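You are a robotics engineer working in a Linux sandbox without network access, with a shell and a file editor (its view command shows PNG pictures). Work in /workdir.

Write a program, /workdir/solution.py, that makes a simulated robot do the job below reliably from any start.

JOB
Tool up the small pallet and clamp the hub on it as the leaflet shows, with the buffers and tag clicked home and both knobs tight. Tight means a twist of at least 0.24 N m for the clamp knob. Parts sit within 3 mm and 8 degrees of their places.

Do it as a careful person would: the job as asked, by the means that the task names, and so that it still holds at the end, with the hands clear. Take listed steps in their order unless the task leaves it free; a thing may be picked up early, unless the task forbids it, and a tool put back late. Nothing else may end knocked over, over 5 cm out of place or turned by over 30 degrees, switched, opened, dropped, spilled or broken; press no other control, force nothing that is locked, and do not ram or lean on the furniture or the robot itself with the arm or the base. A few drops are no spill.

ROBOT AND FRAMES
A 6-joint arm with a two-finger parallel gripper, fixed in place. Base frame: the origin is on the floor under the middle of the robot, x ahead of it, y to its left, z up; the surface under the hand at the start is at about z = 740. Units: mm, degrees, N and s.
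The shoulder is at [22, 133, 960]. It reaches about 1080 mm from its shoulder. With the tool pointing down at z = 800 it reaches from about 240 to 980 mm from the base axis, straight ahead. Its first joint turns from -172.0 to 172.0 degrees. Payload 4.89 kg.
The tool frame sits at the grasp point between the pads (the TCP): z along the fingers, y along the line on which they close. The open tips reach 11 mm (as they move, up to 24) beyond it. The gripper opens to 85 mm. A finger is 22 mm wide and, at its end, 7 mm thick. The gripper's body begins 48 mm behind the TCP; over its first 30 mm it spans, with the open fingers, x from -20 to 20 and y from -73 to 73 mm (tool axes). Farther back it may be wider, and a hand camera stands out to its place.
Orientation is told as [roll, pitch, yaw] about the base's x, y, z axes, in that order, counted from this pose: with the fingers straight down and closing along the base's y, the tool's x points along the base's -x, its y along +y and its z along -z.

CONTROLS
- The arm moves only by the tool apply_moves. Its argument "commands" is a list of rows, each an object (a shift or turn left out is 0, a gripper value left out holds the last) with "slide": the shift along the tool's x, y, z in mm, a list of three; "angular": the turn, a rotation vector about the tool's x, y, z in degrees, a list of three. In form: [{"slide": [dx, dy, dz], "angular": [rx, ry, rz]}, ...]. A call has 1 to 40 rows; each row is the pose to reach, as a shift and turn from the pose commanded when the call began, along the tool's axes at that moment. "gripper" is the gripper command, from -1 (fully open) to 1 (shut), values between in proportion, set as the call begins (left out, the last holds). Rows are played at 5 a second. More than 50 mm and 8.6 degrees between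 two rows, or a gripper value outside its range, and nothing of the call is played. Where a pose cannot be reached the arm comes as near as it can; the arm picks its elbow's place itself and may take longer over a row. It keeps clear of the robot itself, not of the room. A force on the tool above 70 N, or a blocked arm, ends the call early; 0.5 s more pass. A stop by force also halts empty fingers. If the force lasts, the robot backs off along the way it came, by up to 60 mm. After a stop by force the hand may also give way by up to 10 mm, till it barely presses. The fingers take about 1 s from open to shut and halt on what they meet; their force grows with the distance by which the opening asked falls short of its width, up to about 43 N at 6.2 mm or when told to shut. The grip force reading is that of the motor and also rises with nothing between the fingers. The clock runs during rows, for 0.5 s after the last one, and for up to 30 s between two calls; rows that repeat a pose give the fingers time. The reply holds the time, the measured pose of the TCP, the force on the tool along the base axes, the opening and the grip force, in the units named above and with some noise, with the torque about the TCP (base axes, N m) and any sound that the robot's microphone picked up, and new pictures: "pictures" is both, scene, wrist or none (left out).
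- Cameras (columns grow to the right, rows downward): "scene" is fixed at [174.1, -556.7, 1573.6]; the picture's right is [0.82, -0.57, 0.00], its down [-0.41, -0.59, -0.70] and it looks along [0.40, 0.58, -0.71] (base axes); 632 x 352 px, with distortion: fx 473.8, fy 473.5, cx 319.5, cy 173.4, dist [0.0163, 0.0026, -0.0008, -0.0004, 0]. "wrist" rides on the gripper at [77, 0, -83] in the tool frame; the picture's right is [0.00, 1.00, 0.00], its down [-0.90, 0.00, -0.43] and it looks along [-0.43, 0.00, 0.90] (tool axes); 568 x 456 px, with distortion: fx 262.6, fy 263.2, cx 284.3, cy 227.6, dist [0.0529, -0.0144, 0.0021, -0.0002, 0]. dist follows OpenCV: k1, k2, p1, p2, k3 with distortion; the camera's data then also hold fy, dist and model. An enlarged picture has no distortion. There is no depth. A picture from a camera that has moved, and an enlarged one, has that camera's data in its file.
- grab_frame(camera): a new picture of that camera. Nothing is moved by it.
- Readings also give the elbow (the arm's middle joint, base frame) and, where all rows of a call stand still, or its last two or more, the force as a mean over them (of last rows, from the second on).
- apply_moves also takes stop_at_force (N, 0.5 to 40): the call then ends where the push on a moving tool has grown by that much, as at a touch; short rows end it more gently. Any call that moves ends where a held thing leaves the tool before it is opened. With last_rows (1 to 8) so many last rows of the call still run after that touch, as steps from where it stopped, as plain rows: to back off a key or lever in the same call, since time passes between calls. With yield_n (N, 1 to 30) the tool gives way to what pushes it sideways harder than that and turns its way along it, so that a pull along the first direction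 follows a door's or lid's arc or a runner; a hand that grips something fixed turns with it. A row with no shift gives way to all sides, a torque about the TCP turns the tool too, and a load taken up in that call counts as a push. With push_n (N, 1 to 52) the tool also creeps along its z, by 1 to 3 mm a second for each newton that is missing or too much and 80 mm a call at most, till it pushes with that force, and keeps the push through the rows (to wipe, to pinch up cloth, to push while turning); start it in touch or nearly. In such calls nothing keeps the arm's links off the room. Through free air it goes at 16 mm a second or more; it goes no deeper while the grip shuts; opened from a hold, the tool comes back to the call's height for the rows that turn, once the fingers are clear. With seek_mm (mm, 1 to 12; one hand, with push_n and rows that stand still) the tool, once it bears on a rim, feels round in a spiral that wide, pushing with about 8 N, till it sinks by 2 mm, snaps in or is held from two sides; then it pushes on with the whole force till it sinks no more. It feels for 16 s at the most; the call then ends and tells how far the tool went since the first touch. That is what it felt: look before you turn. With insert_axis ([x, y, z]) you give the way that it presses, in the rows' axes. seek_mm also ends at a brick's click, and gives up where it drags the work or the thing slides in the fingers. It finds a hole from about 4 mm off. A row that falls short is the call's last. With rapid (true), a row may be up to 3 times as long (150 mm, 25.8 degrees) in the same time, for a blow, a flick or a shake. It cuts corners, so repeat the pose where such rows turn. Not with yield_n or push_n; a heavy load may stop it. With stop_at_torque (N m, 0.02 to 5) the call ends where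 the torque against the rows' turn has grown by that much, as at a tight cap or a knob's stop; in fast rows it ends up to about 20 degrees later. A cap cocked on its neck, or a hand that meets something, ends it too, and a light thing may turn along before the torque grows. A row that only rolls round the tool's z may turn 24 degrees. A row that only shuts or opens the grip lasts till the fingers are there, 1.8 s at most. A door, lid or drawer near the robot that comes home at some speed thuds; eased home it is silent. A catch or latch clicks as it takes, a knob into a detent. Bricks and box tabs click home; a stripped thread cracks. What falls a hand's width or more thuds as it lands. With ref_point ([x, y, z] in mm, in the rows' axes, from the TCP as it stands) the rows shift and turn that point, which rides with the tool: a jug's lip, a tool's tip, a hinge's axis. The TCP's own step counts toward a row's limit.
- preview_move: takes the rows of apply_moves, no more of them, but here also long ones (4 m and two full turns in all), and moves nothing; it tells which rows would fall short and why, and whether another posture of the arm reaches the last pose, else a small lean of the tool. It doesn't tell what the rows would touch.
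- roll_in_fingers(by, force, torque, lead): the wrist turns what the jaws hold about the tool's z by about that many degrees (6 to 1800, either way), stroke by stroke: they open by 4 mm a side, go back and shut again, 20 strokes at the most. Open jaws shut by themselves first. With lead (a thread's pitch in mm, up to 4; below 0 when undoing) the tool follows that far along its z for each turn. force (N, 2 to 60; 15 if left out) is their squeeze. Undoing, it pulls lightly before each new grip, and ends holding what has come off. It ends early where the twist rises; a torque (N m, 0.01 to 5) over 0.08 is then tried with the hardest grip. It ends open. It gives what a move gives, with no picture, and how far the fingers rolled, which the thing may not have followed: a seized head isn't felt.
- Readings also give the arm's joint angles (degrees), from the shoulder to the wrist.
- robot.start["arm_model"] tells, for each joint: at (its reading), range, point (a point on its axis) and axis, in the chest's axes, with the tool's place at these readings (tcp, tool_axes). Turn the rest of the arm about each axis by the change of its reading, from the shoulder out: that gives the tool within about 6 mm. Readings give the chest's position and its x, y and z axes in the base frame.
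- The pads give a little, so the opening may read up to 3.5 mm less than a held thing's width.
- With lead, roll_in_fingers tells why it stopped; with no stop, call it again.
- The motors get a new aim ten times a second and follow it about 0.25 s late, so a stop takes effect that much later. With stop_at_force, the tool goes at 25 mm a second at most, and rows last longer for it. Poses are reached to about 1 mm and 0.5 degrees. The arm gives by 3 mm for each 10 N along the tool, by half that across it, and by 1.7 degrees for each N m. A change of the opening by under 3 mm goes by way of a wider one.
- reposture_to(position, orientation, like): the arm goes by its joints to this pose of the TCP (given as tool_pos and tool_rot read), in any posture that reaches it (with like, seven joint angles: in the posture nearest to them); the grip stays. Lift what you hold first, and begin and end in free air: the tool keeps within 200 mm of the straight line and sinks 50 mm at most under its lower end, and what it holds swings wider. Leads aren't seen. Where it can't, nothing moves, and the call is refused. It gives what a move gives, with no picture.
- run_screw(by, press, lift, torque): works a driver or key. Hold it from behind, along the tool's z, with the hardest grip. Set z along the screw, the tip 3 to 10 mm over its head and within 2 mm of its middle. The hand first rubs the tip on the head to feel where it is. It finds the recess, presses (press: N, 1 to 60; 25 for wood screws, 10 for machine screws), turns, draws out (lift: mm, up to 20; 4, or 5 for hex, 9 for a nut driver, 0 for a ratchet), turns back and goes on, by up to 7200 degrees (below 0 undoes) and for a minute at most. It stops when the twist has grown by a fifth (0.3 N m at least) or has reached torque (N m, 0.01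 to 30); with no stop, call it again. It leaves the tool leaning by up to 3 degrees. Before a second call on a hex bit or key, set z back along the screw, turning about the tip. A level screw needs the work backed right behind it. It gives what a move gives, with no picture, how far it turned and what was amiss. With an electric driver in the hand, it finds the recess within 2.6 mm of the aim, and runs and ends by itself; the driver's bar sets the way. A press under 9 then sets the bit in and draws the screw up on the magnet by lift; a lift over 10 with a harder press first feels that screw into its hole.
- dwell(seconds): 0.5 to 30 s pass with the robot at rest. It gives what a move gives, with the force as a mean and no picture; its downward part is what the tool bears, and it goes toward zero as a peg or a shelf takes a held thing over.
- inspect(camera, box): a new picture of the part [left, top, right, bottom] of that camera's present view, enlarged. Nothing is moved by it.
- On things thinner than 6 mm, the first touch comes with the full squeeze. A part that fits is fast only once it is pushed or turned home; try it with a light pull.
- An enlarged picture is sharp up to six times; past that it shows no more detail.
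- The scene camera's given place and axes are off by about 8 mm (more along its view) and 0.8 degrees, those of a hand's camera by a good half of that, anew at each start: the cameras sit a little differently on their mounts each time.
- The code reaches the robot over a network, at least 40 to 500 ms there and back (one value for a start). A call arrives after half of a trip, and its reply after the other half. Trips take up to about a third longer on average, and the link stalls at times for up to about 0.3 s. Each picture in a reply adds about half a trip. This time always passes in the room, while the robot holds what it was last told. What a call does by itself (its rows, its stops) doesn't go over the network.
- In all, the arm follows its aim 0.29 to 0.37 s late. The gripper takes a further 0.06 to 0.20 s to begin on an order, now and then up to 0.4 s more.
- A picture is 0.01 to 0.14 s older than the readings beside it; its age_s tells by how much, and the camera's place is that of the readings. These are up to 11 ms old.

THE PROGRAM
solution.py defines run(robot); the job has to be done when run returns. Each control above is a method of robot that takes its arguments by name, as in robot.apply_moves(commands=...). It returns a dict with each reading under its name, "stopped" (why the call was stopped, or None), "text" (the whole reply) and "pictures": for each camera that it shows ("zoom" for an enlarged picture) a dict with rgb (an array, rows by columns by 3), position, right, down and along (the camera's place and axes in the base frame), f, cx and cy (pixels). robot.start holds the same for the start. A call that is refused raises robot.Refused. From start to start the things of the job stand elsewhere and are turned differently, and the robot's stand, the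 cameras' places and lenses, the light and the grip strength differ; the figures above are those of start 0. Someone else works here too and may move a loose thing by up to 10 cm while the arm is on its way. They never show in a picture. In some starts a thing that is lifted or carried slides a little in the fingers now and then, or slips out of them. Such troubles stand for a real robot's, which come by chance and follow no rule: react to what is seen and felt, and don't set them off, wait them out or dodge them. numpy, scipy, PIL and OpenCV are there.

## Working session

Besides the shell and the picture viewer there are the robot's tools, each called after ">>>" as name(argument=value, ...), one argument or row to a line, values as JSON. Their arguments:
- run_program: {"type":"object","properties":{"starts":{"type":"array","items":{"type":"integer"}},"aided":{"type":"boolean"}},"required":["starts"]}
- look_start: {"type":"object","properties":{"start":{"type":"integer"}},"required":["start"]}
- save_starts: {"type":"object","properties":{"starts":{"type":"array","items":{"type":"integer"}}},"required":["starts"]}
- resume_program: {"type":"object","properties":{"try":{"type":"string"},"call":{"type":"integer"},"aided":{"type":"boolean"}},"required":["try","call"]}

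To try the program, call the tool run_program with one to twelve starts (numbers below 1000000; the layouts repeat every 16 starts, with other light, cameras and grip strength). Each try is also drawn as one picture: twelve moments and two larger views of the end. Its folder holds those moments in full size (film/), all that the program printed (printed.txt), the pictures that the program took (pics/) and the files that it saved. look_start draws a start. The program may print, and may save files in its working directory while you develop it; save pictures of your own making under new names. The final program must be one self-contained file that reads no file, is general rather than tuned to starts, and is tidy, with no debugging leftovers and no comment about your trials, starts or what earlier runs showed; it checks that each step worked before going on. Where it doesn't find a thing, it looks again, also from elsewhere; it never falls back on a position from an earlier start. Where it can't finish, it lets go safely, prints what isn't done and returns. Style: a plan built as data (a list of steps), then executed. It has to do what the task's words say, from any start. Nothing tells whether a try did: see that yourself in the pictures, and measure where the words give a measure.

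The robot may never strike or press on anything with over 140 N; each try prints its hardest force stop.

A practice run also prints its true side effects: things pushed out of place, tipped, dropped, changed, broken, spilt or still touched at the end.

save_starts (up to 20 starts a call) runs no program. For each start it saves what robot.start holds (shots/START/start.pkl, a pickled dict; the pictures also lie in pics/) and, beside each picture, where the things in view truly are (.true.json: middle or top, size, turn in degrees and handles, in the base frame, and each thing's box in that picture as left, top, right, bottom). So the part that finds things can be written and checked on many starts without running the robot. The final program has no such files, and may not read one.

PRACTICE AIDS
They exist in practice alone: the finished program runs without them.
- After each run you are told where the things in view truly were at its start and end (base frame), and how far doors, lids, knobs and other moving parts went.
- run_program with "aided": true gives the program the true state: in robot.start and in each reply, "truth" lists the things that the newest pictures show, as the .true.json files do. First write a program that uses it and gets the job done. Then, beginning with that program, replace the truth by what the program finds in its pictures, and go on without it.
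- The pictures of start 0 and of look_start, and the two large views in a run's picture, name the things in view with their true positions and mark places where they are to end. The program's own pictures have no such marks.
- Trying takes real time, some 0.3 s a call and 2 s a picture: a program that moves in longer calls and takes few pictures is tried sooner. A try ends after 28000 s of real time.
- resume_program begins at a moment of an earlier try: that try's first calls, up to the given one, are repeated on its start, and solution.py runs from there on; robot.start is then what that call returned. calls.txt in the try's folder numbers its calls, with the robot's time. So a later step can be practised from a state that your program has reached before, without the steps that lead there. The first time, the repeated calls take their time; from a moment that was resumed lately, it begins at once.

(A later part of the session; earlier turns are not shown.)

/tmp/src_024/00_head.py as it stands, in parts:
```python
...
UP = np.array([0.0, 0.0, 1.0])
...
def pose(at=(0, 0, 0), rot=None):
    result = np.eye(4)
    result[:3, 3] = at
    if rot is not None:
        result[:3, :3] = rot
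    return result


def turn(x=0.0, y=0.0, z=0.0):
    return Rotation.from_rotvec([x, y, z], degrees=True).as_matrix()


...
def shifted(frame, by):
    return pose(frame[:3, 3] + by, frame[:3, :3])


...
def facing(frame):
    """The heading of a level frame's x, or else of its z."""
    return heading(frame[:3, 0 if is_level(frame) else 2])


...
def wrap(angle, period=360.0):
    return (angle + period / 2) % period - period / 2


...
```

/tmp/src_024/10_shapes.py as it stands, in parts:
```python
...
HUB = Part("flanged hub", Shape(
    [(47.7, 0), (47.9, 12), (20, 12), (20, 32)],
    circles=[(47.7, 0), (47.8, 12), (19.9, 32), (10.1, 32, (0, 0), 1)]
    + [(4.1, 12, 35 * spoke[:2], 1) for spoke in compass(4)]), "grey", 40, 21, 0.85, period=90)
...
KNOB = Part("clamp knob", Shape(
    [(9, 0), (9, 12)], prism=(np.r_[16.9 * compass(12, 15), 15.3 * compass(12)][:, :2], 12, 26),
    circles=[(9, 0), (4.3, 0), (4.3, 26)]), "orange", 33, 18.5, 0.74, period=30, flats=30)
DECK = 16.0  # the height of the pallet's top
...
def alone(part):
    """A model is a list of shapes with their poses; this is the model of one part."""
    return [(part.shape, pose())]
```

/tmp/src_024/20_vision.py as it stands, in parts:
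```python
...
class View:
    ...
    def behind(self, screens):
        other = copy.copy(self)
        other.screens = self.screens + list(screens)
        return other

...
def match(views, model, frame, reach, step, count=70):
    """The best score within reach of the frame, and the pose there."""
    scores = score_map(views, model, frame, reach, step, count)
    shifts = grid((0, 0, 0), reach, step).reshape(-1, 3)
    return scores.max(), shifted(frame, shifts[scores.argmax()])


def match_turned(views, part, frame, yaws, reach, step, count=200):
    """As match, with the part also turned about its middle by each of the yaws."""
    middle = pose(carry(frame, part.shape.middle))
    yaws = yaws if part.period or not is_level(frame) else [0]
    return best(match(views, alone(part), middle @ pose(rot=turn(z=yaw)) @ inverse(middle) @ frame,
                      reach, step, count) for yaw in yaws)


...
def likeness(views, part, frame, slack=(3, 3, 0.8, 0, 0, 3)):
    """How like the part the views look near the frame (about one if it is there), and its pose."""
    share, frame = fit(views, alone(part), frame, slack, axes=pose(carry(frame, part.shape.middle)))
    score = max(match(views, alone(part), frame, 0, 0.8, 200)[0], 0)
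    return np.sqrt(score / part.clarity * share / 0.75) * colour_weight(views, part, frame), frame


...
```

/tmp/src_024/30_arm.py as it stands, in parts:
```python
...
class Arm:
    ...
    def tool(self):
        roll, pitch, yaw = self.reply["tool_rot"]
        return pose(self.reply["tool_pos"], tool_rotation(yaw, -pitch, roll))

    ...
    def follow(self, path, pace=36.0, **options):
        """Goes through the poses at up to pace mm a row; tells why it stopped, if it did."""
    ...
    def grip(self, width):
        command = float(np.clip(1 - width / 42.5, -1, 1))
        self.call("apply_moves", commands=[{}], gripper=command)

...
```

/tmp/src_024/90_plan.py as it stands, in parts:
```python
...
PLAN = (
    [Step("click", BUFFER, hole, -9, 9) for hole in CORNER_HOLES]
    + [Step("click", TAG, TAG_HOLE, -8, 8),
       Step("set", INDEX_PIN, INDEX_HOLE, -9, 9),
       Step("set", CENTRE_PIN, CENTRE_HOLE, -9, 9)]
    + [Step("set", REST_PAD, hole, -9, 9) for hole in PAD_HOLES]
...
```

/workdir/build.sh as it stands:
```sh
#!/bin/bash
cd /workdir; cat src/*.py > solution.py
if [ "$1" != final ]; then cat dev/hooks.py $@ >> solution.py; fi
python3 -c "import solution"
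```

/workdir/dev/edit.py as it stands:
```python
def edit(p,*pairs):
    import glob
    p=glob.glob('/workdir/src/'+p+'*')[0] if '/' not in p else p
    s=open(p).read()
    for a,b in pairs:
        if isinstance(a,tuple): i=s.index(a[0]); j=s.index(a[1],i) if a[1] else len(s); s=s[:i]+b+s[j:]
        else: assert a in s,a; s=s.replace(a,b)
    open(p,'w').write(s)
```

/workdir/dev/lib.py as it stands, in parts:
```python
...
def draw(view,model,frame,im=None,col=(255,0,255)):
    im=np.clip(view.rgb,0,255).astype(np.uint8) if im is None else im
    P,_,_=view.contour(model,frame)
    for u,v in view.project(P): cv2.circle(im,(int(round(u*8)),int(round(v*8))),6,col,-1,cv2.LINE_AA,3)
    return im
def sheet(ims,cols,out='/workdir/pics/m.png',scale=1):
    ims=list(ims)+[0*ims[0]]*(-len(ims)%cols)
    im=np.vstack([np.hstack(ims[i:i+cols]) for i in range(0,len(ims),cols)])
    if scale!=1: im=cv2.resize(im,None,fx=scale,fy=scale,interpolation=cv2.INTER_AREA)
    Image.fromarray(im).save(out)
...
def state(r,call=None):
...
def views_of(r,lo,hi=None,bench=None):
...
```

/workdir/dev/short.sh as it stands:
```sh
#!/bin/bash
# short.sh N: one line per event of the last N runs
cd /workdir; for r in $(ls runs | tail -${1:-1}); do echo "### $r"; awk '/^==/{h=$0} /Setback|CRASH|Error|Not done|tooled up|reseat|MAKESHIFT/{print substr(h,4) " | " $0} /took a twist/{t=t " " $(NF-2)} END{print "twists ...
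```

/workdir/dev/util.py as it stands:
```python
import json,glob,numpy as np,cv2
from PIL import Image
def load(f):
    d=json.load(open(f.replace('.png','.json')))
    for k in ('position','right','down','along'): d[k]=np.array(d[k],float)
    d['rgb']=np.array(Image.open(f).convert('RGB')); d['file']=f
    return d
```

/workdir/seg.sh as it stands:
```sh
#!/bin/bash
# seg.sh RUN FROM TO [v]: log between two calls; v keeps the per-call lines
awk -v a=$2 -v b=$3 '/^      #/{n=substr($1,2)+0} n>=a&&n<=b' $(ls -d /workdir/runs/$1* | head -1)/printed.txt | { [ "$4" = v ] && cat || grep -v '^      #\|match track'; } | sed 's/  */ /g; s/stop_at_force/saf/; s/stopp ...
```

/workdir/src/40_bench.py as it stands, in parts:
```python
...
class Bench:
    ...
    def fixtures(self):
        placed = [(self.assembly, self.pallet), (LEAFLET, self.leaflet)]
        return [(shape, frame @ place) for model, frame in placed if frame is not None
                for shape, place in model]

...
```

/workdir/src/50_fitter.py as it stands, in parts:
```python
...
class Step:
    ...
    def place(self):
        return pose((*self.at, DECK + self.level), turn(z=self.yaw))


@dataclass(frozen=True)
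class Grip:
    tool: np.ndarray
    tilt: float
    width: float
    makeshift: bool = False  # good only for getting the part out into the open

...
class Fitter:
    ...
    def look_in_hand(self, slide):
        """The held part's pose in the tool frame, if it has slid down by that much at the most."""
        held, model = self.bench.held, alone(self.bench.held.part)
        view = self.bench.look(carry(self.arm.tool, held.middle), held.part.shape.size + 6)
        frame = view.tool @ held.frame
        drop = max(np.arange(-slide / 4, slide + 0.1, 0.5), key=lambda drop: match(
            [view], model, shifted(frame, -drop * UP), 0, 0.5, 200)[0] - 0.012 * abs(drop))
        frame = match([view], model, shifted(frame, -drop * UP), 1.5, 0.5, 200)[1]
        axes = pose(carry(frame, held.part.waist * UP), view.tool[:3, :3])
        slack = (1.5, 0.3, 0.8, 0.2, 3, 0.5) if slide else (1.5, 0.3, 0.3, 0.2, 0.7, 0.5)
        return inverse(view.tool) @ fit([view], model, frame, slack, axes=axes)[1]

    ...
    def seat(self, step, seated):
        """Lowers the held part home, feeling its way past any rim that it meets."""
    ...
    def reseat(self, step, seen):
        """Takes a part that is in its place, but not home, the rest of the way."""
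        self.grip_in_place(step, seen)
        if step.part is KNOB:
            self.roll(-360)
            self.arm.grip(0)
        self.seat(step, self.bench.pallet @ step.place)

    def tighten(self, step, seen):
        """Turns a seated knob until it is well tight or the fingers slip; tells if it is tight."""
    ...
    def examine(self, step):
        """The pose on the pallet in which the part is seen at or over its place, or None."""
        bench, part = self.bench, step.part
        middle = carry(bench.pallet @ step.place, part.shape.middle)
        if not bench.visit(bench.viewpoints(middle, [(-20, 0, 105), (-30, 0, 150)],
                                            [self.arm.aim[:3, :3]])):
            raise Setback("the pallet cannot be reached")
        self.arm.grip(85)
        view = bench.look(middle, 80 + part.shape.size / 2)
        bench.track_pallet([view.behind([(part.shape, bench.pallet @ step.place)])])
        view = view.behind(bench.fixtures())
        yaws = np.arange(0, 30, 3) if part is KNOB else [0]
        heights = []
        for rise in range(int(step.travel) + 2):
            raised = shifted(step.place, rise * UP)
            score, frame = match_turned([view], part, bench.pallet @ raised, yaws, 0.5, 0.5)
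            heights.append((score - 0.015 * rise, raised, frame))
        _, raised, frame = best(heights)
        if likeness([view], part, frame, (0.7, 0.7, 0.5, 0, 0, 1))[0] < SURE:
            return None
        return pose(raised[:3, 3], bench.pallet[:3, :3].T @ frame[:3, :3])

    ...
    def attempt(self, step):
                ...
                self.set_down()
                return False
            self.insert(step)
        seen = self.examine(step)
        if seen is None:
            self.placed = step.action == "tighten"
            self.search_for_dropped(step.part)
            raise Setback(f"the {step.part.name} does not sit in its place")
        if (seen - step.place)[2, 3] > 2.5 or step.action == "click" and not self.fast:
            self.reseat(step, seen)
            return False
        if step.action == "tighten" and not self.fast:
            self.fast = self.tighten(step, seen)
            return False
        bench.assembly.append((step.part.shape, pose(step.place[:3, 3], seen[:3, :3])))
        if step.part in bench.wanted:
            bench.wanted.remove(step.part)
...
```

>>> run_program(
  starts=[32000,32017,32034,32059,32076,32093,32110],
)

```text
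start 32000: the program ran to its end; ended at 1437 s after 587 calls; force stops 0; side effects: none; picture: runs/026_start32000/film.png
truly, at the start (base frame, mm): small pallet middle [660.0, 50.0, 773.0], turned -90.0 degrees; rest pad middle [542.0, 339.0, 752.0], turned -15.0 degrees; rest pad middle [726.0, 433.0, 752.0], turned -16.0 degrees; rest pad middle [651.0, 212.0, 752.0], turned 65.0 degrees; centre pin middle [462.0, 347.0, 763.0], turned 121.0 degrees; index pin middle [619.0, 480.0, 758.0], turned 41.0 degrees; heel post middle [740.0, -328.0, 762.0], turned 27.0 degrees; strap clamp middle [477.0, 156.0, 746.0], turned -38.0 degrees; heel post middle [705.0, -133.0, 762.0], turned 60.0 degrees; strap clamp middle [635.0, -116.0, 746.0], turned 7.0 degrees; flanged hub middle [781.0, 346.0, 756.0], turned -86.0 degrees; corner buffer middle [542.0, -95.0, 753.0], turned 65.0 degrees; corner buffer middle [815.0, -316.0, 753.0], turned -98.0 degrees; corner buffer middle [507.0, -179.0, 753.0], turned -40.0 degrees; corner buffer middle [814.0, -247.0, 753.0], turned -20.0 degrees; data tag middle [464.0, -74.0, 750.0], turned -127.0 degrees
truly, at the end (base frame, mm): small pallet middle [658.0, 50.0, 773.0], turned -90.0 degrees; centre pin middle [658.0, 50.0, 769.0], turned 78.0 degrees; index pin middle [624.0, 51.0, 764.0], turned 6.0 degrees; heel post middle [658.0, -46.0, 768.0], turned 7.0 degrees; strap clamp middle [659.0, -21.0, 789.0], turned -90.0 degrees; heel post middle [658.0, 147.0, 768.0], turned 160.0 degrees; strap clamp middle [657.0, 122.0, 789.0], turned 91.0 degrees; flanged hub middle [658.0, 50.0, 787.0], turned -95.0 degrees; corner buffer middle [726.0, -55.0, 760.0], turned 36.0 degrees; corner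 buffer middle [590.0, -56.0, 760.0], turned -167.0 degrees; corner buffer middle [726.0, 157.0, 760.0], turned 20.0 degrees; corner buffer middle [590.0, 156.0, 760.0], turned 110.0 degrees; data tag middle [592.0, 106.0, 759.0], turned -97.0 degrees; clamp knob middle [658.0, -13.0, 808.0], turned -124.0 degrees; clamp knob middle [658.0, 114.0, 808.0], turned -75.0 degrees; buffer board middle [650.0, -240.0, 749.0], turned -90.0 degrees
                                                                                                                                                                                                                                                                                                                                                                                                                                                                                                                                                                                                                                                                                                                                                                                                                                                                                                                                                                                                                                                                                                                                                                                                                                                                                                                                                                                                                                                                                                                                                                                                                                                                                                                                                                                                                                                                                                                                                                                                                                   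                                                                                                                                                                                                                                                                                                                                                                                                                                                                                                                            calls 587 pics 190 cpu 104 real 1658

start 32017: the program ran to its end; ended at 1307 s after 492 calls; force stops 0; side effects: none; picture: runs/026_start32017/film.png
truly, at the start (base frame, mm): small pallet middle [665.0, 149.0, 773.0], turned -87.0 degrees; rest pad middle [526.0, 219.0, 752.0], turned 92.0 degrees; rest pad middle [551.0, 527.0, 752.0], turned 24.0 degrees; rest pad middle [637.0, 306.0, 752.0], turned -122.0 degrees; centre pin middle [826.0, 536.0, 763.0], turned -83.0 degrees; index pin middle [663.0, 570.0, 758.0], turned 149.0 degrees; heel post middle [532.0, 88.0, 762.0], turned -58.0 degrees; strap clamp middle [422.0, 427.0, 746.0], turned -16.0 degrees; heel post middle [792.0, -243.0, 762.0], turned 93.0 degrees; strap clamp middle [465.0, -137.0, 746.0], turned -151.0 degrees; flanged hub middle [766.0, 398.0, 756.0], turned -87.0 degrees; corner buffer middle [633.0, -323.0, 753.0], turned -101.0 degrees; corner buffer middle [505.0, 31.0, 753.0], turned 19.0 degrees; corner buffer middle [565.0, -221.0, 753.0], turned 87.0 degrees; corner buffer middle [812.0, -126.0, 753.0], turned -118.0 degrees; data tag middle [746.0, -31.0, 750.0], turned -22.0 degrees
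truly, at the end (base frame, mm): small pallet middle [663.0, 149.0, 773.0], turned -87.0 degrees; rest pad middle [647.0, 116.0, 758.0], turned 114.0 degrees; centre pin middle [664.0, 148.0, 769.0], turned -110.0 degrees; index pin middle [629.0, 148.0, 764.0], turned 127.0 degrees; heel post middle [658.0, 244.0, 768.0], turned 35.0 degrees; strap clamp middle [667.0, 78.0, 789.0], turned -86.0 degrees; heel post middle [668.0, 53.0, 768.0], turned 46.0 degrees; strap clamp middle [659.0, 219.0, 789.0], turned 94.0 degrees; flanged hub middle [664.0, 148.0, 787.0], turned -91.0 degrees; corner buffer middle [725.0, 258.0, 760.0], turned -18.0 degrees; corner buffer middle [737.0, 47.0, 760.0], turned 2.0 degrees; corner buffer middle [590.0, 251.0, 760.0], turned -140.0 degrees; corner buffer middle [601.0, 39.0, 760.0], turned 155.0 degrees; data tag middle [594.0, 201.0, 759.0], turned 12.0 degrees; clamp knob middle [660.0, 213.0, 808.0], turned 50.0 degrees; clamp knob middle [667.0, 85.0, 808.0], turned -5.0 degrees
                                                                                                                                                                                                                                                                                                                                                                                                                                                                                                                                                                                                                                                                                                                                                                                                                                                                                                                                                                                                                                                                                                                                                                                                                                                                                                                                                                                                              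                                                                                                                                                                                                                                                                                                                                                                                                                                                                                                                                                                                                                                                                                                                                                                                                                                                                                                                                                                                                                                                                                                                                                  calls 492 pics 157 cpu 84 real 1593

start 32034: the program ran to its end; ended at 1275 s after 530 calls; force stops 0; side effects: none; picture: runs/026_start32034/film.png
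truly, at the start (base frame, mm): small pallet middle [478.0, 186.0, 773.0], turned 171.0 degrees; rest pad middle [559.0, 358.0, 752.0], turned 101.0 degrees; rest pad middle [481.0, 326.0, 752.0], turned 134.0 degrees; rest pad middle [785.0, 299.0, 752.0], turned 11.0 degrees; centre pin middle [544.0, 614.0, 763.0], turned -44.0 degrees; index pin middle [648.0, 654.0, 758.0], turned -110.0 degrees; heel post middle [766.0, 206.0, 762.0], turned -16.0 degrees; strap clamp middle [503.0, 531.0, 746.0], turned -51.0 degrees; heel post middle [481.0, 15.0, 762.0], turned 174.0 degrees; strap clamp middle [683.0, 245.0, 746.0], turned 14.0 degrees; flanged hub middle [781.0, 536.0, 756.0], turned -91.0 degrees; corner buffer middle [763.0, 158.0, 753.0], turned 83.0 degrees; corner buffer middle [571.0, -52.0, 753.0], turned -81.0 degrees; corner buffer middle [600.0, -196.0, 753.0], turned 50.0 degrees; corner buffer middle [768.0, 60.0, 753.0], turned -3.0 degrees; data tag middle [704.0, 73.0, 750.0], turned -92.0 degrees
truly, at the end (base frame, mm): small pallet middle [477.0, 185.0, 773.0], turned 171.0 degrees; centre pin middle [477.0, 185.0, 769.0], turned -33.0 degrees; index pin middle [483.0, 220.0, 764.0], turned -139.0 degrees; heel post middle [383.0, 200.0, 768.0], turned 135.0 degrees; strap clamp middle [547.0, 174.0, 789.0], turned -9.0 degrees; heel post middle [572.0, 170.0, 768.0], turned -165.0 degrees; strap clamp middle [408.0, 196.0, 789.0], turned 171.0 degrees; flanged hub middle [478.0, 185.0, 787.0], turned -99.0 degrees; corner buffer middle [383.0, 269.0, 760.0], turned 144.0 degrees; corner buffer middle [571.0, 101.0, 760.0], turned 143.0 degrees; corner buffer middle [593.0, 236.0, 760.0], turned 80.0 degrees; corner buffer middle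 [362.0, 135.0, 760.0], turned -112.0 degrees; data tag middle [543.0, 242.0, 759.0], turned -31.0 degrees; clamp knob middle [414.0, 195.0, 808.0], turned 118.0 degrees; clamp knob middle [541.0, 175.0, 808.0], turned 63.0 degrees; buffer board middle [650.0, -40.0, 749.0], turned -90.0 degrees
                                                                                                                                                                                                                                                                                                                                                                                                                                                                                                                                                                                                                                                                                                                                                                                                                                                                                                                                                                                                                                                                                                                                                                                                                                                                                                                                                                                                                                                                                                                                                                                                                                                                                                                                                                                                                                                                                                                                                                                                                                                                                                                                                                                       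                                                                                                                                                                                                                                                                                                                                                                        calls 530 pics 174 cpu 101 real 1517

start 32059: the program ran to its end; ended at 1538 s after 536 calls; force stops 0; side effects: none; picture: runs/026_start32059/film.png
truly, at the start (base frame, mm): small pallet middle [660.0, 350.0, 773.0], turned -90.0 degrees; rest pad middle [658.0, 745.0, 752.0], turned 161.0 degrees; rest pad middle [533.0, 728.0, 752.0], turned -55.0 degrees; rest pad middle [722.0, 520.0, 752.0], turned 169.0 degrees; centre pin middle [502.0, 378.0, 763.0], turned 145.0 degrees; index pin middle [533.0, 584.0, 758.0], turned 100.0 degrees; heel post middle [435.0, 182.0, 762.0], turned 21.0 degrees; strap clamp middle [488.0, 448.0, 746.0], turned 82.0 degrees; heel post middle [712.0, 162.0, 762.0], turned 176.0 degrees; strap clamp middle [570.0, -78.0, 746.0], turned -45.0 degrees; flanged hub middle [782.0, 687.0, 756.0], turned 106.0 degrees; corner buffer middle [513.0, 152.0, 753.0], turned 83.0 degrees; corner buffer middle [480.0, 265.0, 753.0], turned 160.0 degrees; corner buffer middle [525.0, 92.0, 753.0], turned -107.0 degrees; corner buffer middle [783.0, 203.0, 753.0], turned -119.0 degrees; data tag middle [427.0, 224.0, 750.0], turned 15.0 degrees
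truly, at the end (base frame, mm): small pallet middle [658.0, 350.0, 773.0], turned -90.0 degrees; rest pad middle [640.0, 319.0, 758.0], turned -175.0 degrees; centre pin middle [658.0, 349.0, 769.0], turned 135.0 degrees; index pin middle [624.0, 349.0, 764.0], turned 80.0 degrees; heel post middle [658.0, 446.0, 768.0], turned 91.0 degrees; strap clamp middle [659.0, 278.0, 789.0], turned -90.0 degrees; heel post middle [658.0, 254.0, 768.0], turned 96.0 degrees; strap clamp middle [659.0, 421.0, 789.0], turned 90.0 degrees; flanged hub middle [659.0, 349.0, 787.0], turned -180.0 degrees; corner buffer middle [591.0, 244.0, 760.0], turned -7.0 degrees; corner buffer middle [590.0, 456.0, 760.0], turned -109.0 degrees; corner buffer middle [726.0, 456.0, 760.0], turned -70.0 degrees; corner buffer middle [727.0, 244.0, 760.0], turned -149.0 degrees; data tag middle [592.0, 406.0, 759.0], turned 116.0 degrees; clamp knob middle [658.0, 414.0, 808.0], turned -19.0 degrees; clamp knob middle [659.0, 286.0, 808.0], turned -91.0 degrees
                                                                                                                                                                                                                                                                                                                                                                                                                                                                                                                                                                                                                                                                                                                                                                                                                                                                                                                                                                                                                                                                                                                                                                                                                                                                                                                                                                                                    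                                                                                                                                                                                                                                                                                                                                                                                                                                                                                                                                                                                                                                                                                                                                                                                                                                                                                                                                                                                                                                                                                                                                                           calls 536 pics 174 cpu 101 real 1669

start 32076: the program ran to its end; ended at 1342 s after 522 calls; force stops 0; side effects: none; picture: runs/026_start32076/film.png
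truly, at the start (base frame, mm): small pallet middle [710.0, 200.0, 773.0], turned -90.0 degrees; rest pad middle [490.0, 461.0, 752.0], turned 176.0 degrees; rest pad middle [836.0, 285.0, 752.0], turned 33.0 degrees; rest pad middle [802.0, 630.0, 752.0], turned -120.0 degrees; centre pin middle [555.0, 546.0, 763.0], turned -171.0 degrees; index pin middle [585.0, 298.0, 758.0], turned 58.0 degrees; heel post middle [553.0, 50.0, 762.0], turned -178.0 degrees; strap clamp middle [589.0, 422.0, 746.0], turned -104.0 degrees; heel post middle [574.0, -8.0, 762.0], turned -40.0 degrees; strap clamp middle [517.0, 185.0, 746.0], turned 92.0 degrees; flanged hub middle [827.0, 516.0, 756.0], turned -92.0 degrees; corner buffer middle [582.0, 164.0, 753.0], turned 59.0 degrees; corner buffer middle [578.0, -203.0, 753.0], turned 171.0 degrees; corner buffer middle [752.0, -212.0, 753.0], turned -35.0 degrees; data tag middle [885.0, -48.0, 750.0], turned -4.0 degrees; clamp knob middle [836.0, 411.0, 753.0], turned -81.0 degrees
truly, at the end (base frame, mm): small pallet middle [709.0, 200.0, 773.0], turned -90.0 degrees; rest pad middle [690.0, 169.0, 758.0], turned 123.0 degrees; centre pin middle [708.0, 201.0, 769.0], turned 157.0 degrees; index pin middle [673.0, 201.0, 764.0], turned 48.0 degrees; heel post middle [708.0, 104.0, 768.0], turned 112.0 degrees; strap clamp middle [709.0, 271.0, 789.0], turned 90.0 degrees; heel post middle [709.0, 296.0, 768.0], turned 60.0 degrees; strap clamp middle [709.0, 129.0, 789.0], turned -91.0 degrees; flanged hub middle [708.0, 201.0, 787.0], turned -90.0 degrees; corner buffer middle [641.0, 306.0, 760.0], turned 178.0 degrees; corner buffer middle [776.0, 94.0, 760.0], turned -50.0 degrees; corner buffer middle [640.0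, 94.0, 760.0], turned 121.0 degrees; corner buffer middle [777.0, 306.0, 760.0], turned 54.0 degrees; data tag middle [643.0, 256.0, 759.0], turned 166.0 degrees; clamp knob middle [708.0, 136.0, 808.0], turned 121.0 degrees; clamp knob middle [709.0, 264.0, 808.0], turned -143.0 degrees
                                                                                                                                                                                                                                                                                                                                                                                                                                                                                                                                                                                                                                                                                                                                                                                                                                                                                                                                                                                                                                                                                                                                                                                                                                                                                                                                                                                                                                                                                                                                                                                                                                                                                                                                                                                                                                                                                                                                                                                                                                                                                                                                                                                              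                                                                                                                                                                                                                                                                                                                                                                 calls 522 pics 171 cpu 134 real 1589

start 32093: the program ran to its end; ended at 1215 s after 490 calls; force stops 0; side effects: none; picture: runs/026_start32093/film.png
truly, at the start (base frame, mm): small pallet middle [686.0, 229.0, 773.0], turned -97.0 degrees; rest pad middle [801.0, 693.0, 752.0], turned -66.0 degrees; rest pad middle [642.0, 394.0, 752.0], turned -159.0 degrees; rest pad middle [547.0, 317.0, 752.0], turned -90.0 degrees; centre pin middle [456.0, 671.0, 763.0], turned 149.0 degrees; index pin middle [720.0, 413.0, 758.0], turned -130.0 degrees; heel post middle [503.0, 251.0, 762.0], turned 44.0 degrees; strap clamp middle [466.0, 367.0, 746.0], turned 60.0 degrees; heel post middle [638.0, -166.0, 762.0], turned -8.0 degrees; strap clamp middle [417.0, 99.0, 746.0], turned 74.0 degrees; flanged hub middle [780.0, 560.0, 756.0], turned -90.0 degrees; corner buffer middle [831.0, -7.0, 753.0], turned 5.0 degrees; corner buffer middle [541.0, 242.0, 753.0], turned -1.0 degrees; corner buffer middle [685.0, -178.0, 753.0], turned -156.0 degrees; corner buffer middle [544.0, -137.0, 753.0], turned 8.0 degrees; data tag middle [497.0, 162.0, 750.0], turned -32.0 degrees
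truly, at the end (base frame, mm): small pallet middle [685.0, 229.0, 773.0], turned -97.0 degrees; rest pad middle [663.0, 201.0, 758.0], turned -39.0 degrees; centre pin middle [685.0, 230.0, 769.0], turned 114.0 degrees; index pin middle [650.0, 234.0, 764.0], turned -138.0 degrees; heel post middle [672.0, 134.0, 768.0], turned -54.0 degrees; strap clamp middle [676.0, 159.0, 789.0], turned -98.0 degrees; heel post middle [697.0, 325.0, 768.0], turned 94.0 degrees; strap clamp middle [694.0, 300.0, 789.0], turned 83.0 degrees; flanged hub middle [685.0, 230.0, 787.0], turned -97.0 degrees; corner buffer middle [766.0, 326.0, 760.0], turned 17.0 degrees; corner buffer middle [604.0, 133.0, 760.0], turned -129.0 degrees; corner buffer middle [631.0, 343.0, 760.0], turned -43.0 degrees; corner buffer middle [739.0, 115.0, 760.0], turned 21.0 degrees; data tag middle [627.0, 293.0, 759.0], turned 120.0 degrees; clamp knob middle [693.0, 293.0, 808.0], turned -172.0 degrees; clamp knob middle [677.0, 166.0, 808.0], turned 57.0 degrees
                                                                                                                                                                                                                                                                                                                                                                                                                                                                                                                                                                                                                                                                                                                                                                                                                                                                                                                                                                                                                                                                                                                                                                                                                                                                                                                                                                                                     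                                                                                                                                                                                                                                                                                                                                                                                                                                                                                                                                                                                                                                                                                                                                                                                                                                                                                                                                                                                                                                                                                                                                                           calls 490 pics 161 cpu 88 real 1498

start 32110: the program ran to its end; ended at 1414 s after 539 calls; force stops 0; side effects: none; picture: runs/026_start32110/film.png
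truly, at the start (base frame, mm): small pallet middle [610.0, 137.0, 773.0], turned -124.0 degrees; rest pad middle [441.0, 267.0, 752.0], turned 81.0 degrees; rest pad middle [780.0, 389.0, 752.0], turned -159.0 degrees; rest pad middle [462.0, 352.0, 752.0], turned -39.0 degrees; centre pin middle [541.0, 435.0, 763.0], turned 112.0 degrees; index pin middle [495.0, 398.0, 758.0], turned 172.0 degrees; heel post middle [777.0, -51.0, 762.0], turned 71.0 degrees; strap clamp middle [598.0, 329.0, 746.0], turned -165.0 degrees; heel post middle [751.0, -305.0, 762.0], turned -39.0 degrees; strap clamp middle [491.0, -51.0, 746.0], turned 179.0 degrees; flanged hub middle [767.0, 551.0, 756.0], turned -93.0 degrees; corner buffer middle [813.0, -125.0, 753.0], turned -80.0 degrees; corner buffer middle [629.0, -295.0, 753.0], turned -74.0 degrees; corner buffer middle [783.0, 65.0, 753.0], turned -125.0 degrees; corner buffer middle [663.0, -56.0, 761.0], turned 90.0 degrees; data tag middle [730.0, -262.0, 750.0], turned -11.0 degrees
truly, at the end (base frame, mm): small pallet middle [607.0, 135.0, 773.0], turned -123.0 degrees; rest pad middle [575.0, 119.0, 758.0], turned 178.0 degrees; centre pin middle [608.0, 136.0, 769.0], turned 79.0 degrees; index pin middle [578.0, 154.0, 764.0], turned 150.0 degrees; heel post middle [554.0, 55.0, 768.0], turned -32.0 degrees; strap clamp middle [568.0, 76.0, 789.0], turned -122.0 degrees; strap clamp middle [646.0, 194.0, 789.0], turned 57.0 degrees; flanged hub middle [608.0, 135.0, 787.0], turned -124.0 degrees; corner buffer middle [722.0, 187.0, 760.0], turned 111.0 degrees; corner buffer middle [606.0, 10.0, 760.0], turned -97.0 degrees; corner buffer middle [492.0, 84.0, 760.0], turned 121.0 degrees; corner buffer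 middle [608.0, 261.0, 760.0], turned 156.0 degrees; data tag middle [583.0, 218.0, 759.0], turned 146.0 degrees; clamp knob middle [572.0, 82.0, 808.0], turned -157.0 degrees; clamp knob middle [642.0, 189.0, 808.0], turned 77.0 degrees; buffer board middle [637.0, -106.0, 749.0], turned -90.0 degrees
                                                                                                                                                                                                                                                                                                                                                                                                                                                                                                                                                                                                                                                                                                                                                                                                                                                                                                                                                                                                                                                                                                                                                                                                                                                                                                                                                                                                                                                                                                                                                                                                                                                                                                                                                                                                                                                                                                                                                                                                                                                                                                                                                                                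                                                                                                                                                                                                                                                                                                                                                                                calls 539 pics 170 cpu 99 real 1695
```

```bash
cd /workdir && dev/short.sh 7; for r in runs/026*; do echo -n "$(grep -c 'lower left' $r/printed.txt) "; done
```

```text
### 026_start32000
rest pad (31.18, -18) call 252 | the rest pad was not where it had been seen.
rest pad (31.18, -18) call 268 | grasp [-40. -0.] r 651 MAKESHIFT w25 [-6. 5. -3.]
rest pad (31.18, -18) call 268 | the rest pad cannot be reached.
rest pad (31.18, -18) call 271 | grasp [-130. -40.] r 652 MAKESHIFT w16 [-4. -5. -0.]
rest pad (31.18, -18) call 271 | grasp [141. -0.] r 652 MAKESHIFT w25 [-6. 5. -6.]
clamp knob (-64, 0) call 444 | the held thing left the tool
OK
twists 0.41 0.41
### 026_start32017
OK
twists 0.44 0.41
### 026_start32034
corner buffer (106, -68) call 75 | the fingers did not close on the corner buffer.
corner buffer (106, -68) call 85 | the corner buffer was not where it had been seen.
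OK
twists 0.43 0.41
### 026_start32059
corner buffer (106, -68) call 75 | the fingers did not close on the corner buffer.
corner buffer (106, -68) call 85 | the corner buffer was not where it had been seen.
OK
twists 0.51 0.41
### 026_start32076
centre pin (0, 0) call 187 | the held thing left the tool
OK
twists 0.49 0.44
### 026_start32093
centre pin (0, 0) call 187 | the centre pin did not get down to its place.
OK
twists 0.45 0.41
### 026_start32110
corner buffer (-106, 68) call 129 | the fingers did not close on the corner buffer.
corner buffer (-106, 68) call 139 | the corner buffer was not where it had been seen.
OK
twists 0.41 0.42
20 26 19 20 18 17 29 
```

```bash
cd /workdir && for r in 026_start32000 026_start32017 023_start29; do awk '/== flanged hub/{f=1} /== strap/{f=0} f' runs/$r/printed.txt | sed 's/  */ /g' | grep -E "==|likeness|inhand|lower|pallet \[" | cut -c1-110 | awk '!/pallet/||++n==3'; done; W=150 ./seg.sh 026_start32093 200 206 v | grep -v "match track\|pic"; grep -E "pic" runs/026_start32000/printed.txt | tail -3 | head -1
```

```text
== flanged hub (0, 0) call 372 t712.9 cpu83
 match locate likeness 1.1 [780.1 346. 740.7] lean0.0 yaw3.7
 match pick likeness 1.11 [780.1 346. 740.5] lean0.0 yaw3.7
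 inhand 0 [ 0.19 -0.28 38.69] ax[-0.2 -0. ] yaw-170.1 exp [-0.02 0. 38.53] ax[-0.2 -0. ] yaw-170.1
 inhand 0 [ 1. -0.09 46.04] ax[-1.4 0. ] yaw-170.1 exp [ 0.19 -0.08 38.69] ax[-0.2 -0. ] yaw-170.1
 lower left 6.27 xy [0.25 0.7 ] []
 lower left -0.63 xy [-0.6 -0.4] []
 pallet [658.4 50.4 740.2] lean0.0 yaw-89.9
 match examine likeness 0.85 [657.8 49.7 772.2] lean0.0 yaw-90.1
== flanged hub (0, 0) call 322 t646.0 cpu69
 match locate likeness 1.12 [765.9 398.1 741. ] lean0.0 yaw3.5
 match pick likeness 1.12 [765.9 398.2 740.9] lean0.0 yaw3.5
 inhand 0 [ 0.98 0.05 37.83] ax[-0.3 -0. ] yaw-169.9 exp [ 1.3 0.04 37.61] ax[-0.4 -0.1] yaw-169.9
 inhand 0 [ 1.03 -0. 38.02] ax[-0.4 0.1] yaw-169.9 exp [ 0.98 0.02 37.83] ax[-0.3 -0. ] yaw-169.9
 lower left -0.01 xy [ 0.61 -0.64] []
 pallet [663.8 148.5 740.4] lean0.0 yaw-86.9
 match examine likeness 1.1 [664.1 147.8 772.2] lean0.0 yaw-90.0
== flanged hub (0, 0) call 347 t613.1 cpu75
 match locate likeness 0.82 [779.5 559.1 740.5] lean0.0 yaw-0.0
 match pick likeness 1.07 [779.4 559.1 740.1] lean0.0 yaw-0.0
 inhand 0 [-0.65 -0.82 37.73] ax[0.1 0.4] yaw-149.8 exp [-0.28 -0.15 38.16] ax[0.1 0.4] yaw-149.8
 inhand 0 [-0.32 -0.82 40.32] ax[-0.2 0.3] yaw-149.5 exp [-0.65 -0.82 37.73] ax[0.1 0.4] yaw-149.8
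 lower left -0.48 xy [-0.23 0.05] []
 pallet [684.2 227.1 740. ] lean0.0 yaw-96.5
 match examine likeness 1.13 [683.7 226.9 771.6] lean0.0 yaw-99.8
 #200 t367.7 apply 7 {} [686.3, 228.7, 832.1] [0.4, 0.2, 13.0] F [1.2, -0.4, -1.2] Mz 0.02 o 19.2 
 pallet [685.3 229.2 740.9] lean0.0 yaw-97.3
 inhand 0 [-0.53 -0.25 45.66] ax[0.6 0.5] yaw-130.1 exp [ 0.12 -0.11 45.33] ax[0.3 0.3] yaw-130.1
 #203 t370.4 apply 6 {'saf': 6} [686.3, 229.1, 815.9] [0.5, 0.1, 13.0] F [-1.9, -0.2, 9.5] Mz 0.0 o 0.1 STOP 6
 #204 t371.6 apply 6 {} [685.6, 229.8, 816.6] [0.4, 0.1, 12.6] F [0.4, -0.7, 0.6] Mz 0.02 o 0.1 STOP 4: the held thing left the tool; the commanded po
Setback: the centre pin did not get down to its place.
== centre pin (0, 0) call 204 t371.6 cpu61
 #205 t373.8 apply 7 {} [666.1, 224.1, 876.1] [0.4, 0.1, 12.6] F [-0.5, -0.9, -0.3] Mz -0.03 o 0.1 
 #206 t375.9 apply 1 {'gripper': -1.0} [666.1, 224.1, 876.1] [0.4, 0.1, 12.6] F [-0.5, 0.5, 0.2] Mz -0.04 o 85.1 
      #574 pic189
```

```bash
cd /workdir && W=140 ./seg.sh 026_start32017 338 341 v | grep -v "match track\|pic"; cat > /tmp/t_hub.py <<'EOF'
exec(open('/workdir/dev/lib.py').read())
ims=[]
for d in sorted(glob.glob('/workdir/runs/02[2-6]*')):
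    r=d.split('/')[-1]; T=open(d+'/printed.txt').read()
    c=int(re.search(r'== strap clamp \S+ \S+ call (\d+)',T)[1]); f=state(r,c); b=f.bench; st=PLAN[12]
    v=views_of(r,c,c,b)[0].behind(b.fixtures()[:-2])
    s,fr=match_turned([v],HUB,b.pallet@st.place,np.arange(-9,9.1,1.5),0.5,0.5); l,fr2=likeness([v],HUB,fr,(0.7,0.7,0.5,0,0,1))
    e=wrap(facing(fr2)-facing(b.pallet),90); print(r[9:],'%.1f/%.1f'%(wrap(facing(fr)-facing(b.pallet),90),e),end='; ')
    if r in('026_start32000','026_start32017'): ims.append(draw(v,alone(HUB),b.pallet@st.place))
sheet(ims,2)
EOF
python3 /tmp/t_hub.py
```

```text
 #338 t675.1 apply 7 {'saf': 6} [665.9, 148.2, 836.7] [-0.2, -0.4, 13.6] F [0.3, 0.1, -3.0] Mz -0.02 o 38.8 
 #339 t681.2 apply 25 {'saf': 5} [665.0, 148.2, 810.0] [-0.1, -0.3, 13.6] F [-1.0, -0.4, -2.9] Mz 0.04 o 38.8 STOP 25
 lower left -0.01 xy [ 0.61 -0.64] []
 #340 t682.5 apply 1 {'gripper': -0.13} [665.1, 148.2, 810.1] [-0.1, -0.4, 13.6] F [0.1, -0.7, -0.8] Mz 0.0 o 48.5 
 #341 t685.0 apply 8 {} [665.5, 149.4, 852.9] [-0.1, -0.4, 13.6] F [-0.4, 0.0, 0.0] Mz 0.04 o 48.5 
19 -1.5/-1.1; 21 0.0/0.4; 23 0.0/-0.2; 25 0.0/-0.0; 40 0.0/0.3; 27 0.0/0.1; 28 0.0/-0.3; 29 -3.0/-3.4; 30 0.0/0.1; 31 0.0/-0.6; 1603 0.0/-0.3; 1620 0.0/-0.1; 1637 0.0/0.1; 1654 0.0/-0.2; 1671 0.0/0.2; 1689 0.0/0.0; 1706 0.0/0.3; 1671 0.0/0.0; 1706 0.0/0.3; 23 0.0/-0.2; 40 0.0/0.3; 32000 -4.5/-5.1; 32017 -3.0/-3.3; 32034 0.0/-0.3; 32059 0.0/-0.2; 32076 0.0/-0.2; 32093 0.0/0.0; 32110 0.0/0.2; 
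```

View /workdir/pics/m.png

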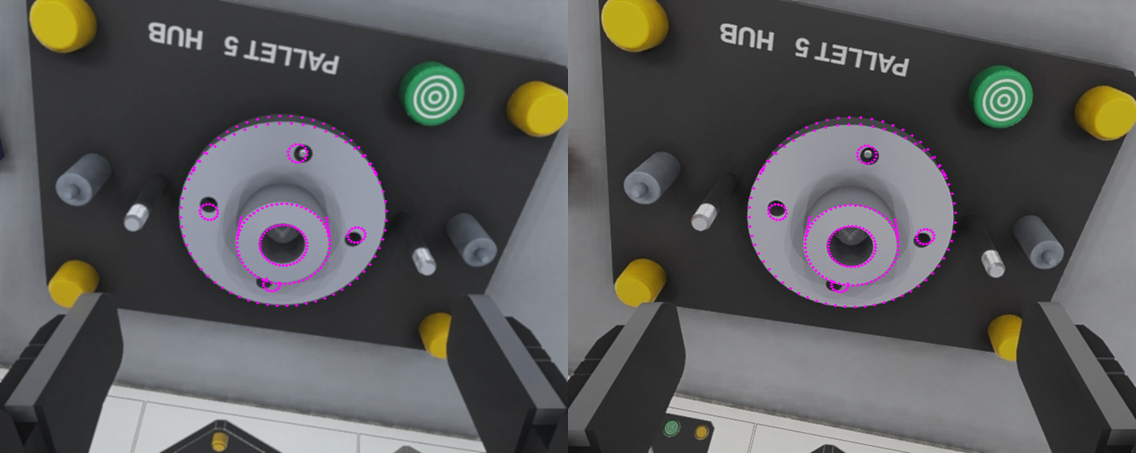

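```bash
cd /workdir && cat > /tmp/t_hub2.py <<'EOF'
exec(open('/workdir/dev/lib.py').read())
for d in sorted(glob.glob('/workdir/runs/02[2-6]*')):
    r=d.split('/')[-1]; T=open(d+'/printed.txt').read()
    seg=[s for s in T.split('\n== ') if s.startswith('flanged hub') and 'lower left' in s][-1]
    c=int(re.findall(r'#(\d+) pic\d+\n +inhand',seg)[-1]); f=state(r,c); b=f.bench
    v=views_of(r,c,c,b)[0]; b.look=lambda *a:v; seen=f.look_in_hand(12)
    s,fr=match_turned([v],HUB,v.tool@seen,np.arange(-12,12.1,1),0.5,0.5)
    print(r[9:],'%.1f/%.1f dz%.1f'%(wrap(facing(v.tool@seen)-facing(v.tool@b.held.frame),90),wrap(facing(fr)-facing(v.tool@b.held.frame),90),(seen-b.held.frame)[2,3]),end='; ')
EOF
python3 /tmp/t_hub2.py
```

```text
19 -0.2/-0.2 dz0.0; 21 0.1/0.1 dz0.0; 23 -0.0/-0.0 dz-0.0; 25 -0.1/-0.1 dz-0.1; 40 0.1/0.1 dz-0.1; 27 -0.1/-0.1 dz-0.1; 28 0.0/0.0 dz0.1; 29 -0.2/-4.2 dz2.6; 30 0.1/0.1 dz-0.1; 31 -0.1/-0.1 dz-0.1; 1603 -0.0/-0.0 dz-0.0; 1620 0.0/0.0 dz-0.0; 1637 -0.0/-0.0 dz-0.0; 1654 -0.1/-0.1 dz-0.0; 1671 0.0/0.0 dz-0.0; 1689 -0.1/-0.1 dz-0.1; 1706 0.0/0.0 dz0.1; 1671 0.0/0.0 dz-0.2; 1706 0.1/0.1 dz0.1; 23 0.1/0.1 dz-0.1; 40 0.1/0.1 dz-0.1; 32000 -0.0/-5.0 dz7.3; 32017 -0.0/-3.0 dz0.2; 32034 -0.1/-0.1 dz0.0; 32059 -1.5/-1.5 dz3.7; 32076 0.0/0.0 dz-0.1; 32093 -0.0/-0.0 dz0.0; 32110 -0.0/-0.0 dz0.0; 
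```

```bash
cd /workdir && cp -r src /tmp/src_026 && cat > /tmp/e.py <<'EOF'
exec(open('/workdir/dev/edit.py').read())
edit('50',
('''        return pose((*self.at, DECK + self.level), turn(z=self.yaw))
''','''        return pose((*self.at, DECK + self.level), turn(z=self.yaw))

    def askew(self, seen):
        """How far the part seen on the pallet is turned from its place; only the hub has play."""
        return wrap(facing(seen) - self.yaw, HUB.period) if self.part is HUB else 0.0

    def is_home(self, seen):
        return (seen - self.place)[2, 3] < 2.5 and abs(self.askew(seen)) < 2.5
'''),
('''        frame = match([view], model, shifted(frame, -drop * UP), 1.5, 0.5, 200)[1]
''','''        yaws = range(-15, 16) if slide and held.part is HUB else [0]
        frame = match_turned([view], held.part, shifted(frame, -drop * UP), yaws, 1.5, 0.5)[1]
'''),
('''            self.arm.grip(0)
        self.seat(step''','''            self.arm.grip(0)
        if step.askew(seen):
            self.arm.follow([self.arm.aim @ pose(rot=turn(z=step.askew(seen)))], stop_at_force=12)
        self.seat(step'''),
('''        yaws = np.arange(0, 30, 3) if part is KNOB else [0]
''','''        yaws = {KNOB: range(0, 30, 3), HUB: np.arange(-9, 10, 1.5)}.get(part, [0])
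'''),
('''        if (seen - step.place)[2, 3] > 2.5 or step.action''','''        if not step.is_home(seen) or step.action'''))
EOF
python3 /tmp/e.py && ./build.sh && cat resume.sh && grep "== strap" runs/026_start32000/printed.txt | head -1; sed -i 's/^    print(r\[9:\].*/    e=wrap(facing(v.tool@seen)-facing(v.tool@b.held.frame),90); print("%.1f"%e,end=" ")/' /tmp/t_hub2.py; python3 /tmp/t_hub2.py
```

```text
#!/bin/bash
# resume.sh TRY CALL [extra files]: builds a solution.py that goes on from a saved state
cd /workdir; t=$1; c=$2; shift; shift
python3 - <<PY > /tmp/state.py
import base64
print("_STATE='%s'"%base64.b64encode(open('runs/$t/state_$c.bin','rb').read()).decode())
print('''
def _go(f,i):
    for step in PLAN[i:]:
        if step is not PLAN[i]: f.begin(step)
        if not persist(lambda: f.attempt(step), 12): print("NOT DONE",step.part.name); return
    print("ALL DONE")
def _run(robot): _go(*_load(_STATE,robot))
''')
PY
./build.sh /tmp/state.py $@
== strap clamp (-71, 0) call 396 t761.3 cpu85
-0.2 0.1 -0.0 -0.1 0.1 -0.1 0.0 -3.8 0.1 -0.1 -0.0 0.0 -0.0 -0.2 0.0 -0.2 0.0 0.0 0.1 0.1 -0.0 -4.9 -3.7 -0.1 -1.8 0.0 -0.0 -0.0 
```

```bash
cd /workdir && ls && wc -l src/*.py && awk 'length>100' src/*.py | head && diff -r /tmp/src_026 src; cat build.sh resume.sh
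```

```text
brief.sh
build.sh
dev
log.sh
pics
resume.sh
runs
seg.sh
shots
solution.py
src
start0
  107 src/00_head.py
  202 src/10_shapes.py
  407 src/20_vision.py
  152 src/30_arm.py
  357 src/40_bench.py
  543 src/50_fitter.py
   41 src/90_plan.py
 1809 total
diff -r /tmp/src_026/50_fitter.py src/50_fitter.py
22a23,29
>     def askew(self, seen):
>         """How far the part seen on the pallet is turned from its place; only the hub has play."""
>         return wrap(facing(seen) - self.yaw, HUB.period) if self.part is HUB else 0.0
> 
>     def is_home(self, seen):
>         return (seen - self.place)[2, 3] < 2.5 and abs(self.askew(seen)) < 2.5
> 
252c259,260
<         frame = match([view], model, shifted(frame, -drop * UP), 1.5, 0.5, 200)[1]
---
>         yaws = range(-15, 16) if slide and held.part is HUB else [0]
>         frame = match_turned([view], held.part, shifted(frame, -drop * UP), yaws, 1.5, 0.5)[1]
432a441,442
>         if step.askew(seen):
>             self.arm.follow([self.arm.aim @ pose(rot=turn(z=step.askew(seen)))], stop_at_force=12)
460c470
<         yaws = np.arange(0, 30, 3) if part is KNOB else [0]
---
>         yaws = {KNOB: range(0, 30, 3), HUB: np.arange(-9, 10, 1.5)}.get(part, [0])
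510c520
<         if (seen - step.place)[2, 3] > 2.5 or step.action == "click" and not self.fast:
---
>         if not step.is_home(seen) or step.action == "click" and not self.fast:
#!/bin/bash
cd /workdir; cat src/*.py > solution.py
if [ "$1" != final ]; then cat dev/hooks.py $@ >> solution.py; fi
python3 -c "import solution"
#!/bin/bash
# resume.sh TRY CALL [extra files]: builds a solution.py that goes on from a saved state
cd /workdir; t=$1; c=$2; shift; shift
python3 - <<PY > /tmp/state.py
import base64
print("_STATE='%s'"%base64.b64encode(open('runs/$t/state_$c.bin','rb').read()).decode())
print('''
def _go(f,i):
    for step in PLAN[i:]:
        if step is not PLAN[i]: f.begin(step)
        if not persist(lambda: f.attempt(step), 12): print("NOT DONE",step.part.name); return
    print("ALL DONE")
def _run(robot): _go(*_load(_STATE,robot))
''')
PY
./build.sh /tmp/state.py $@
```

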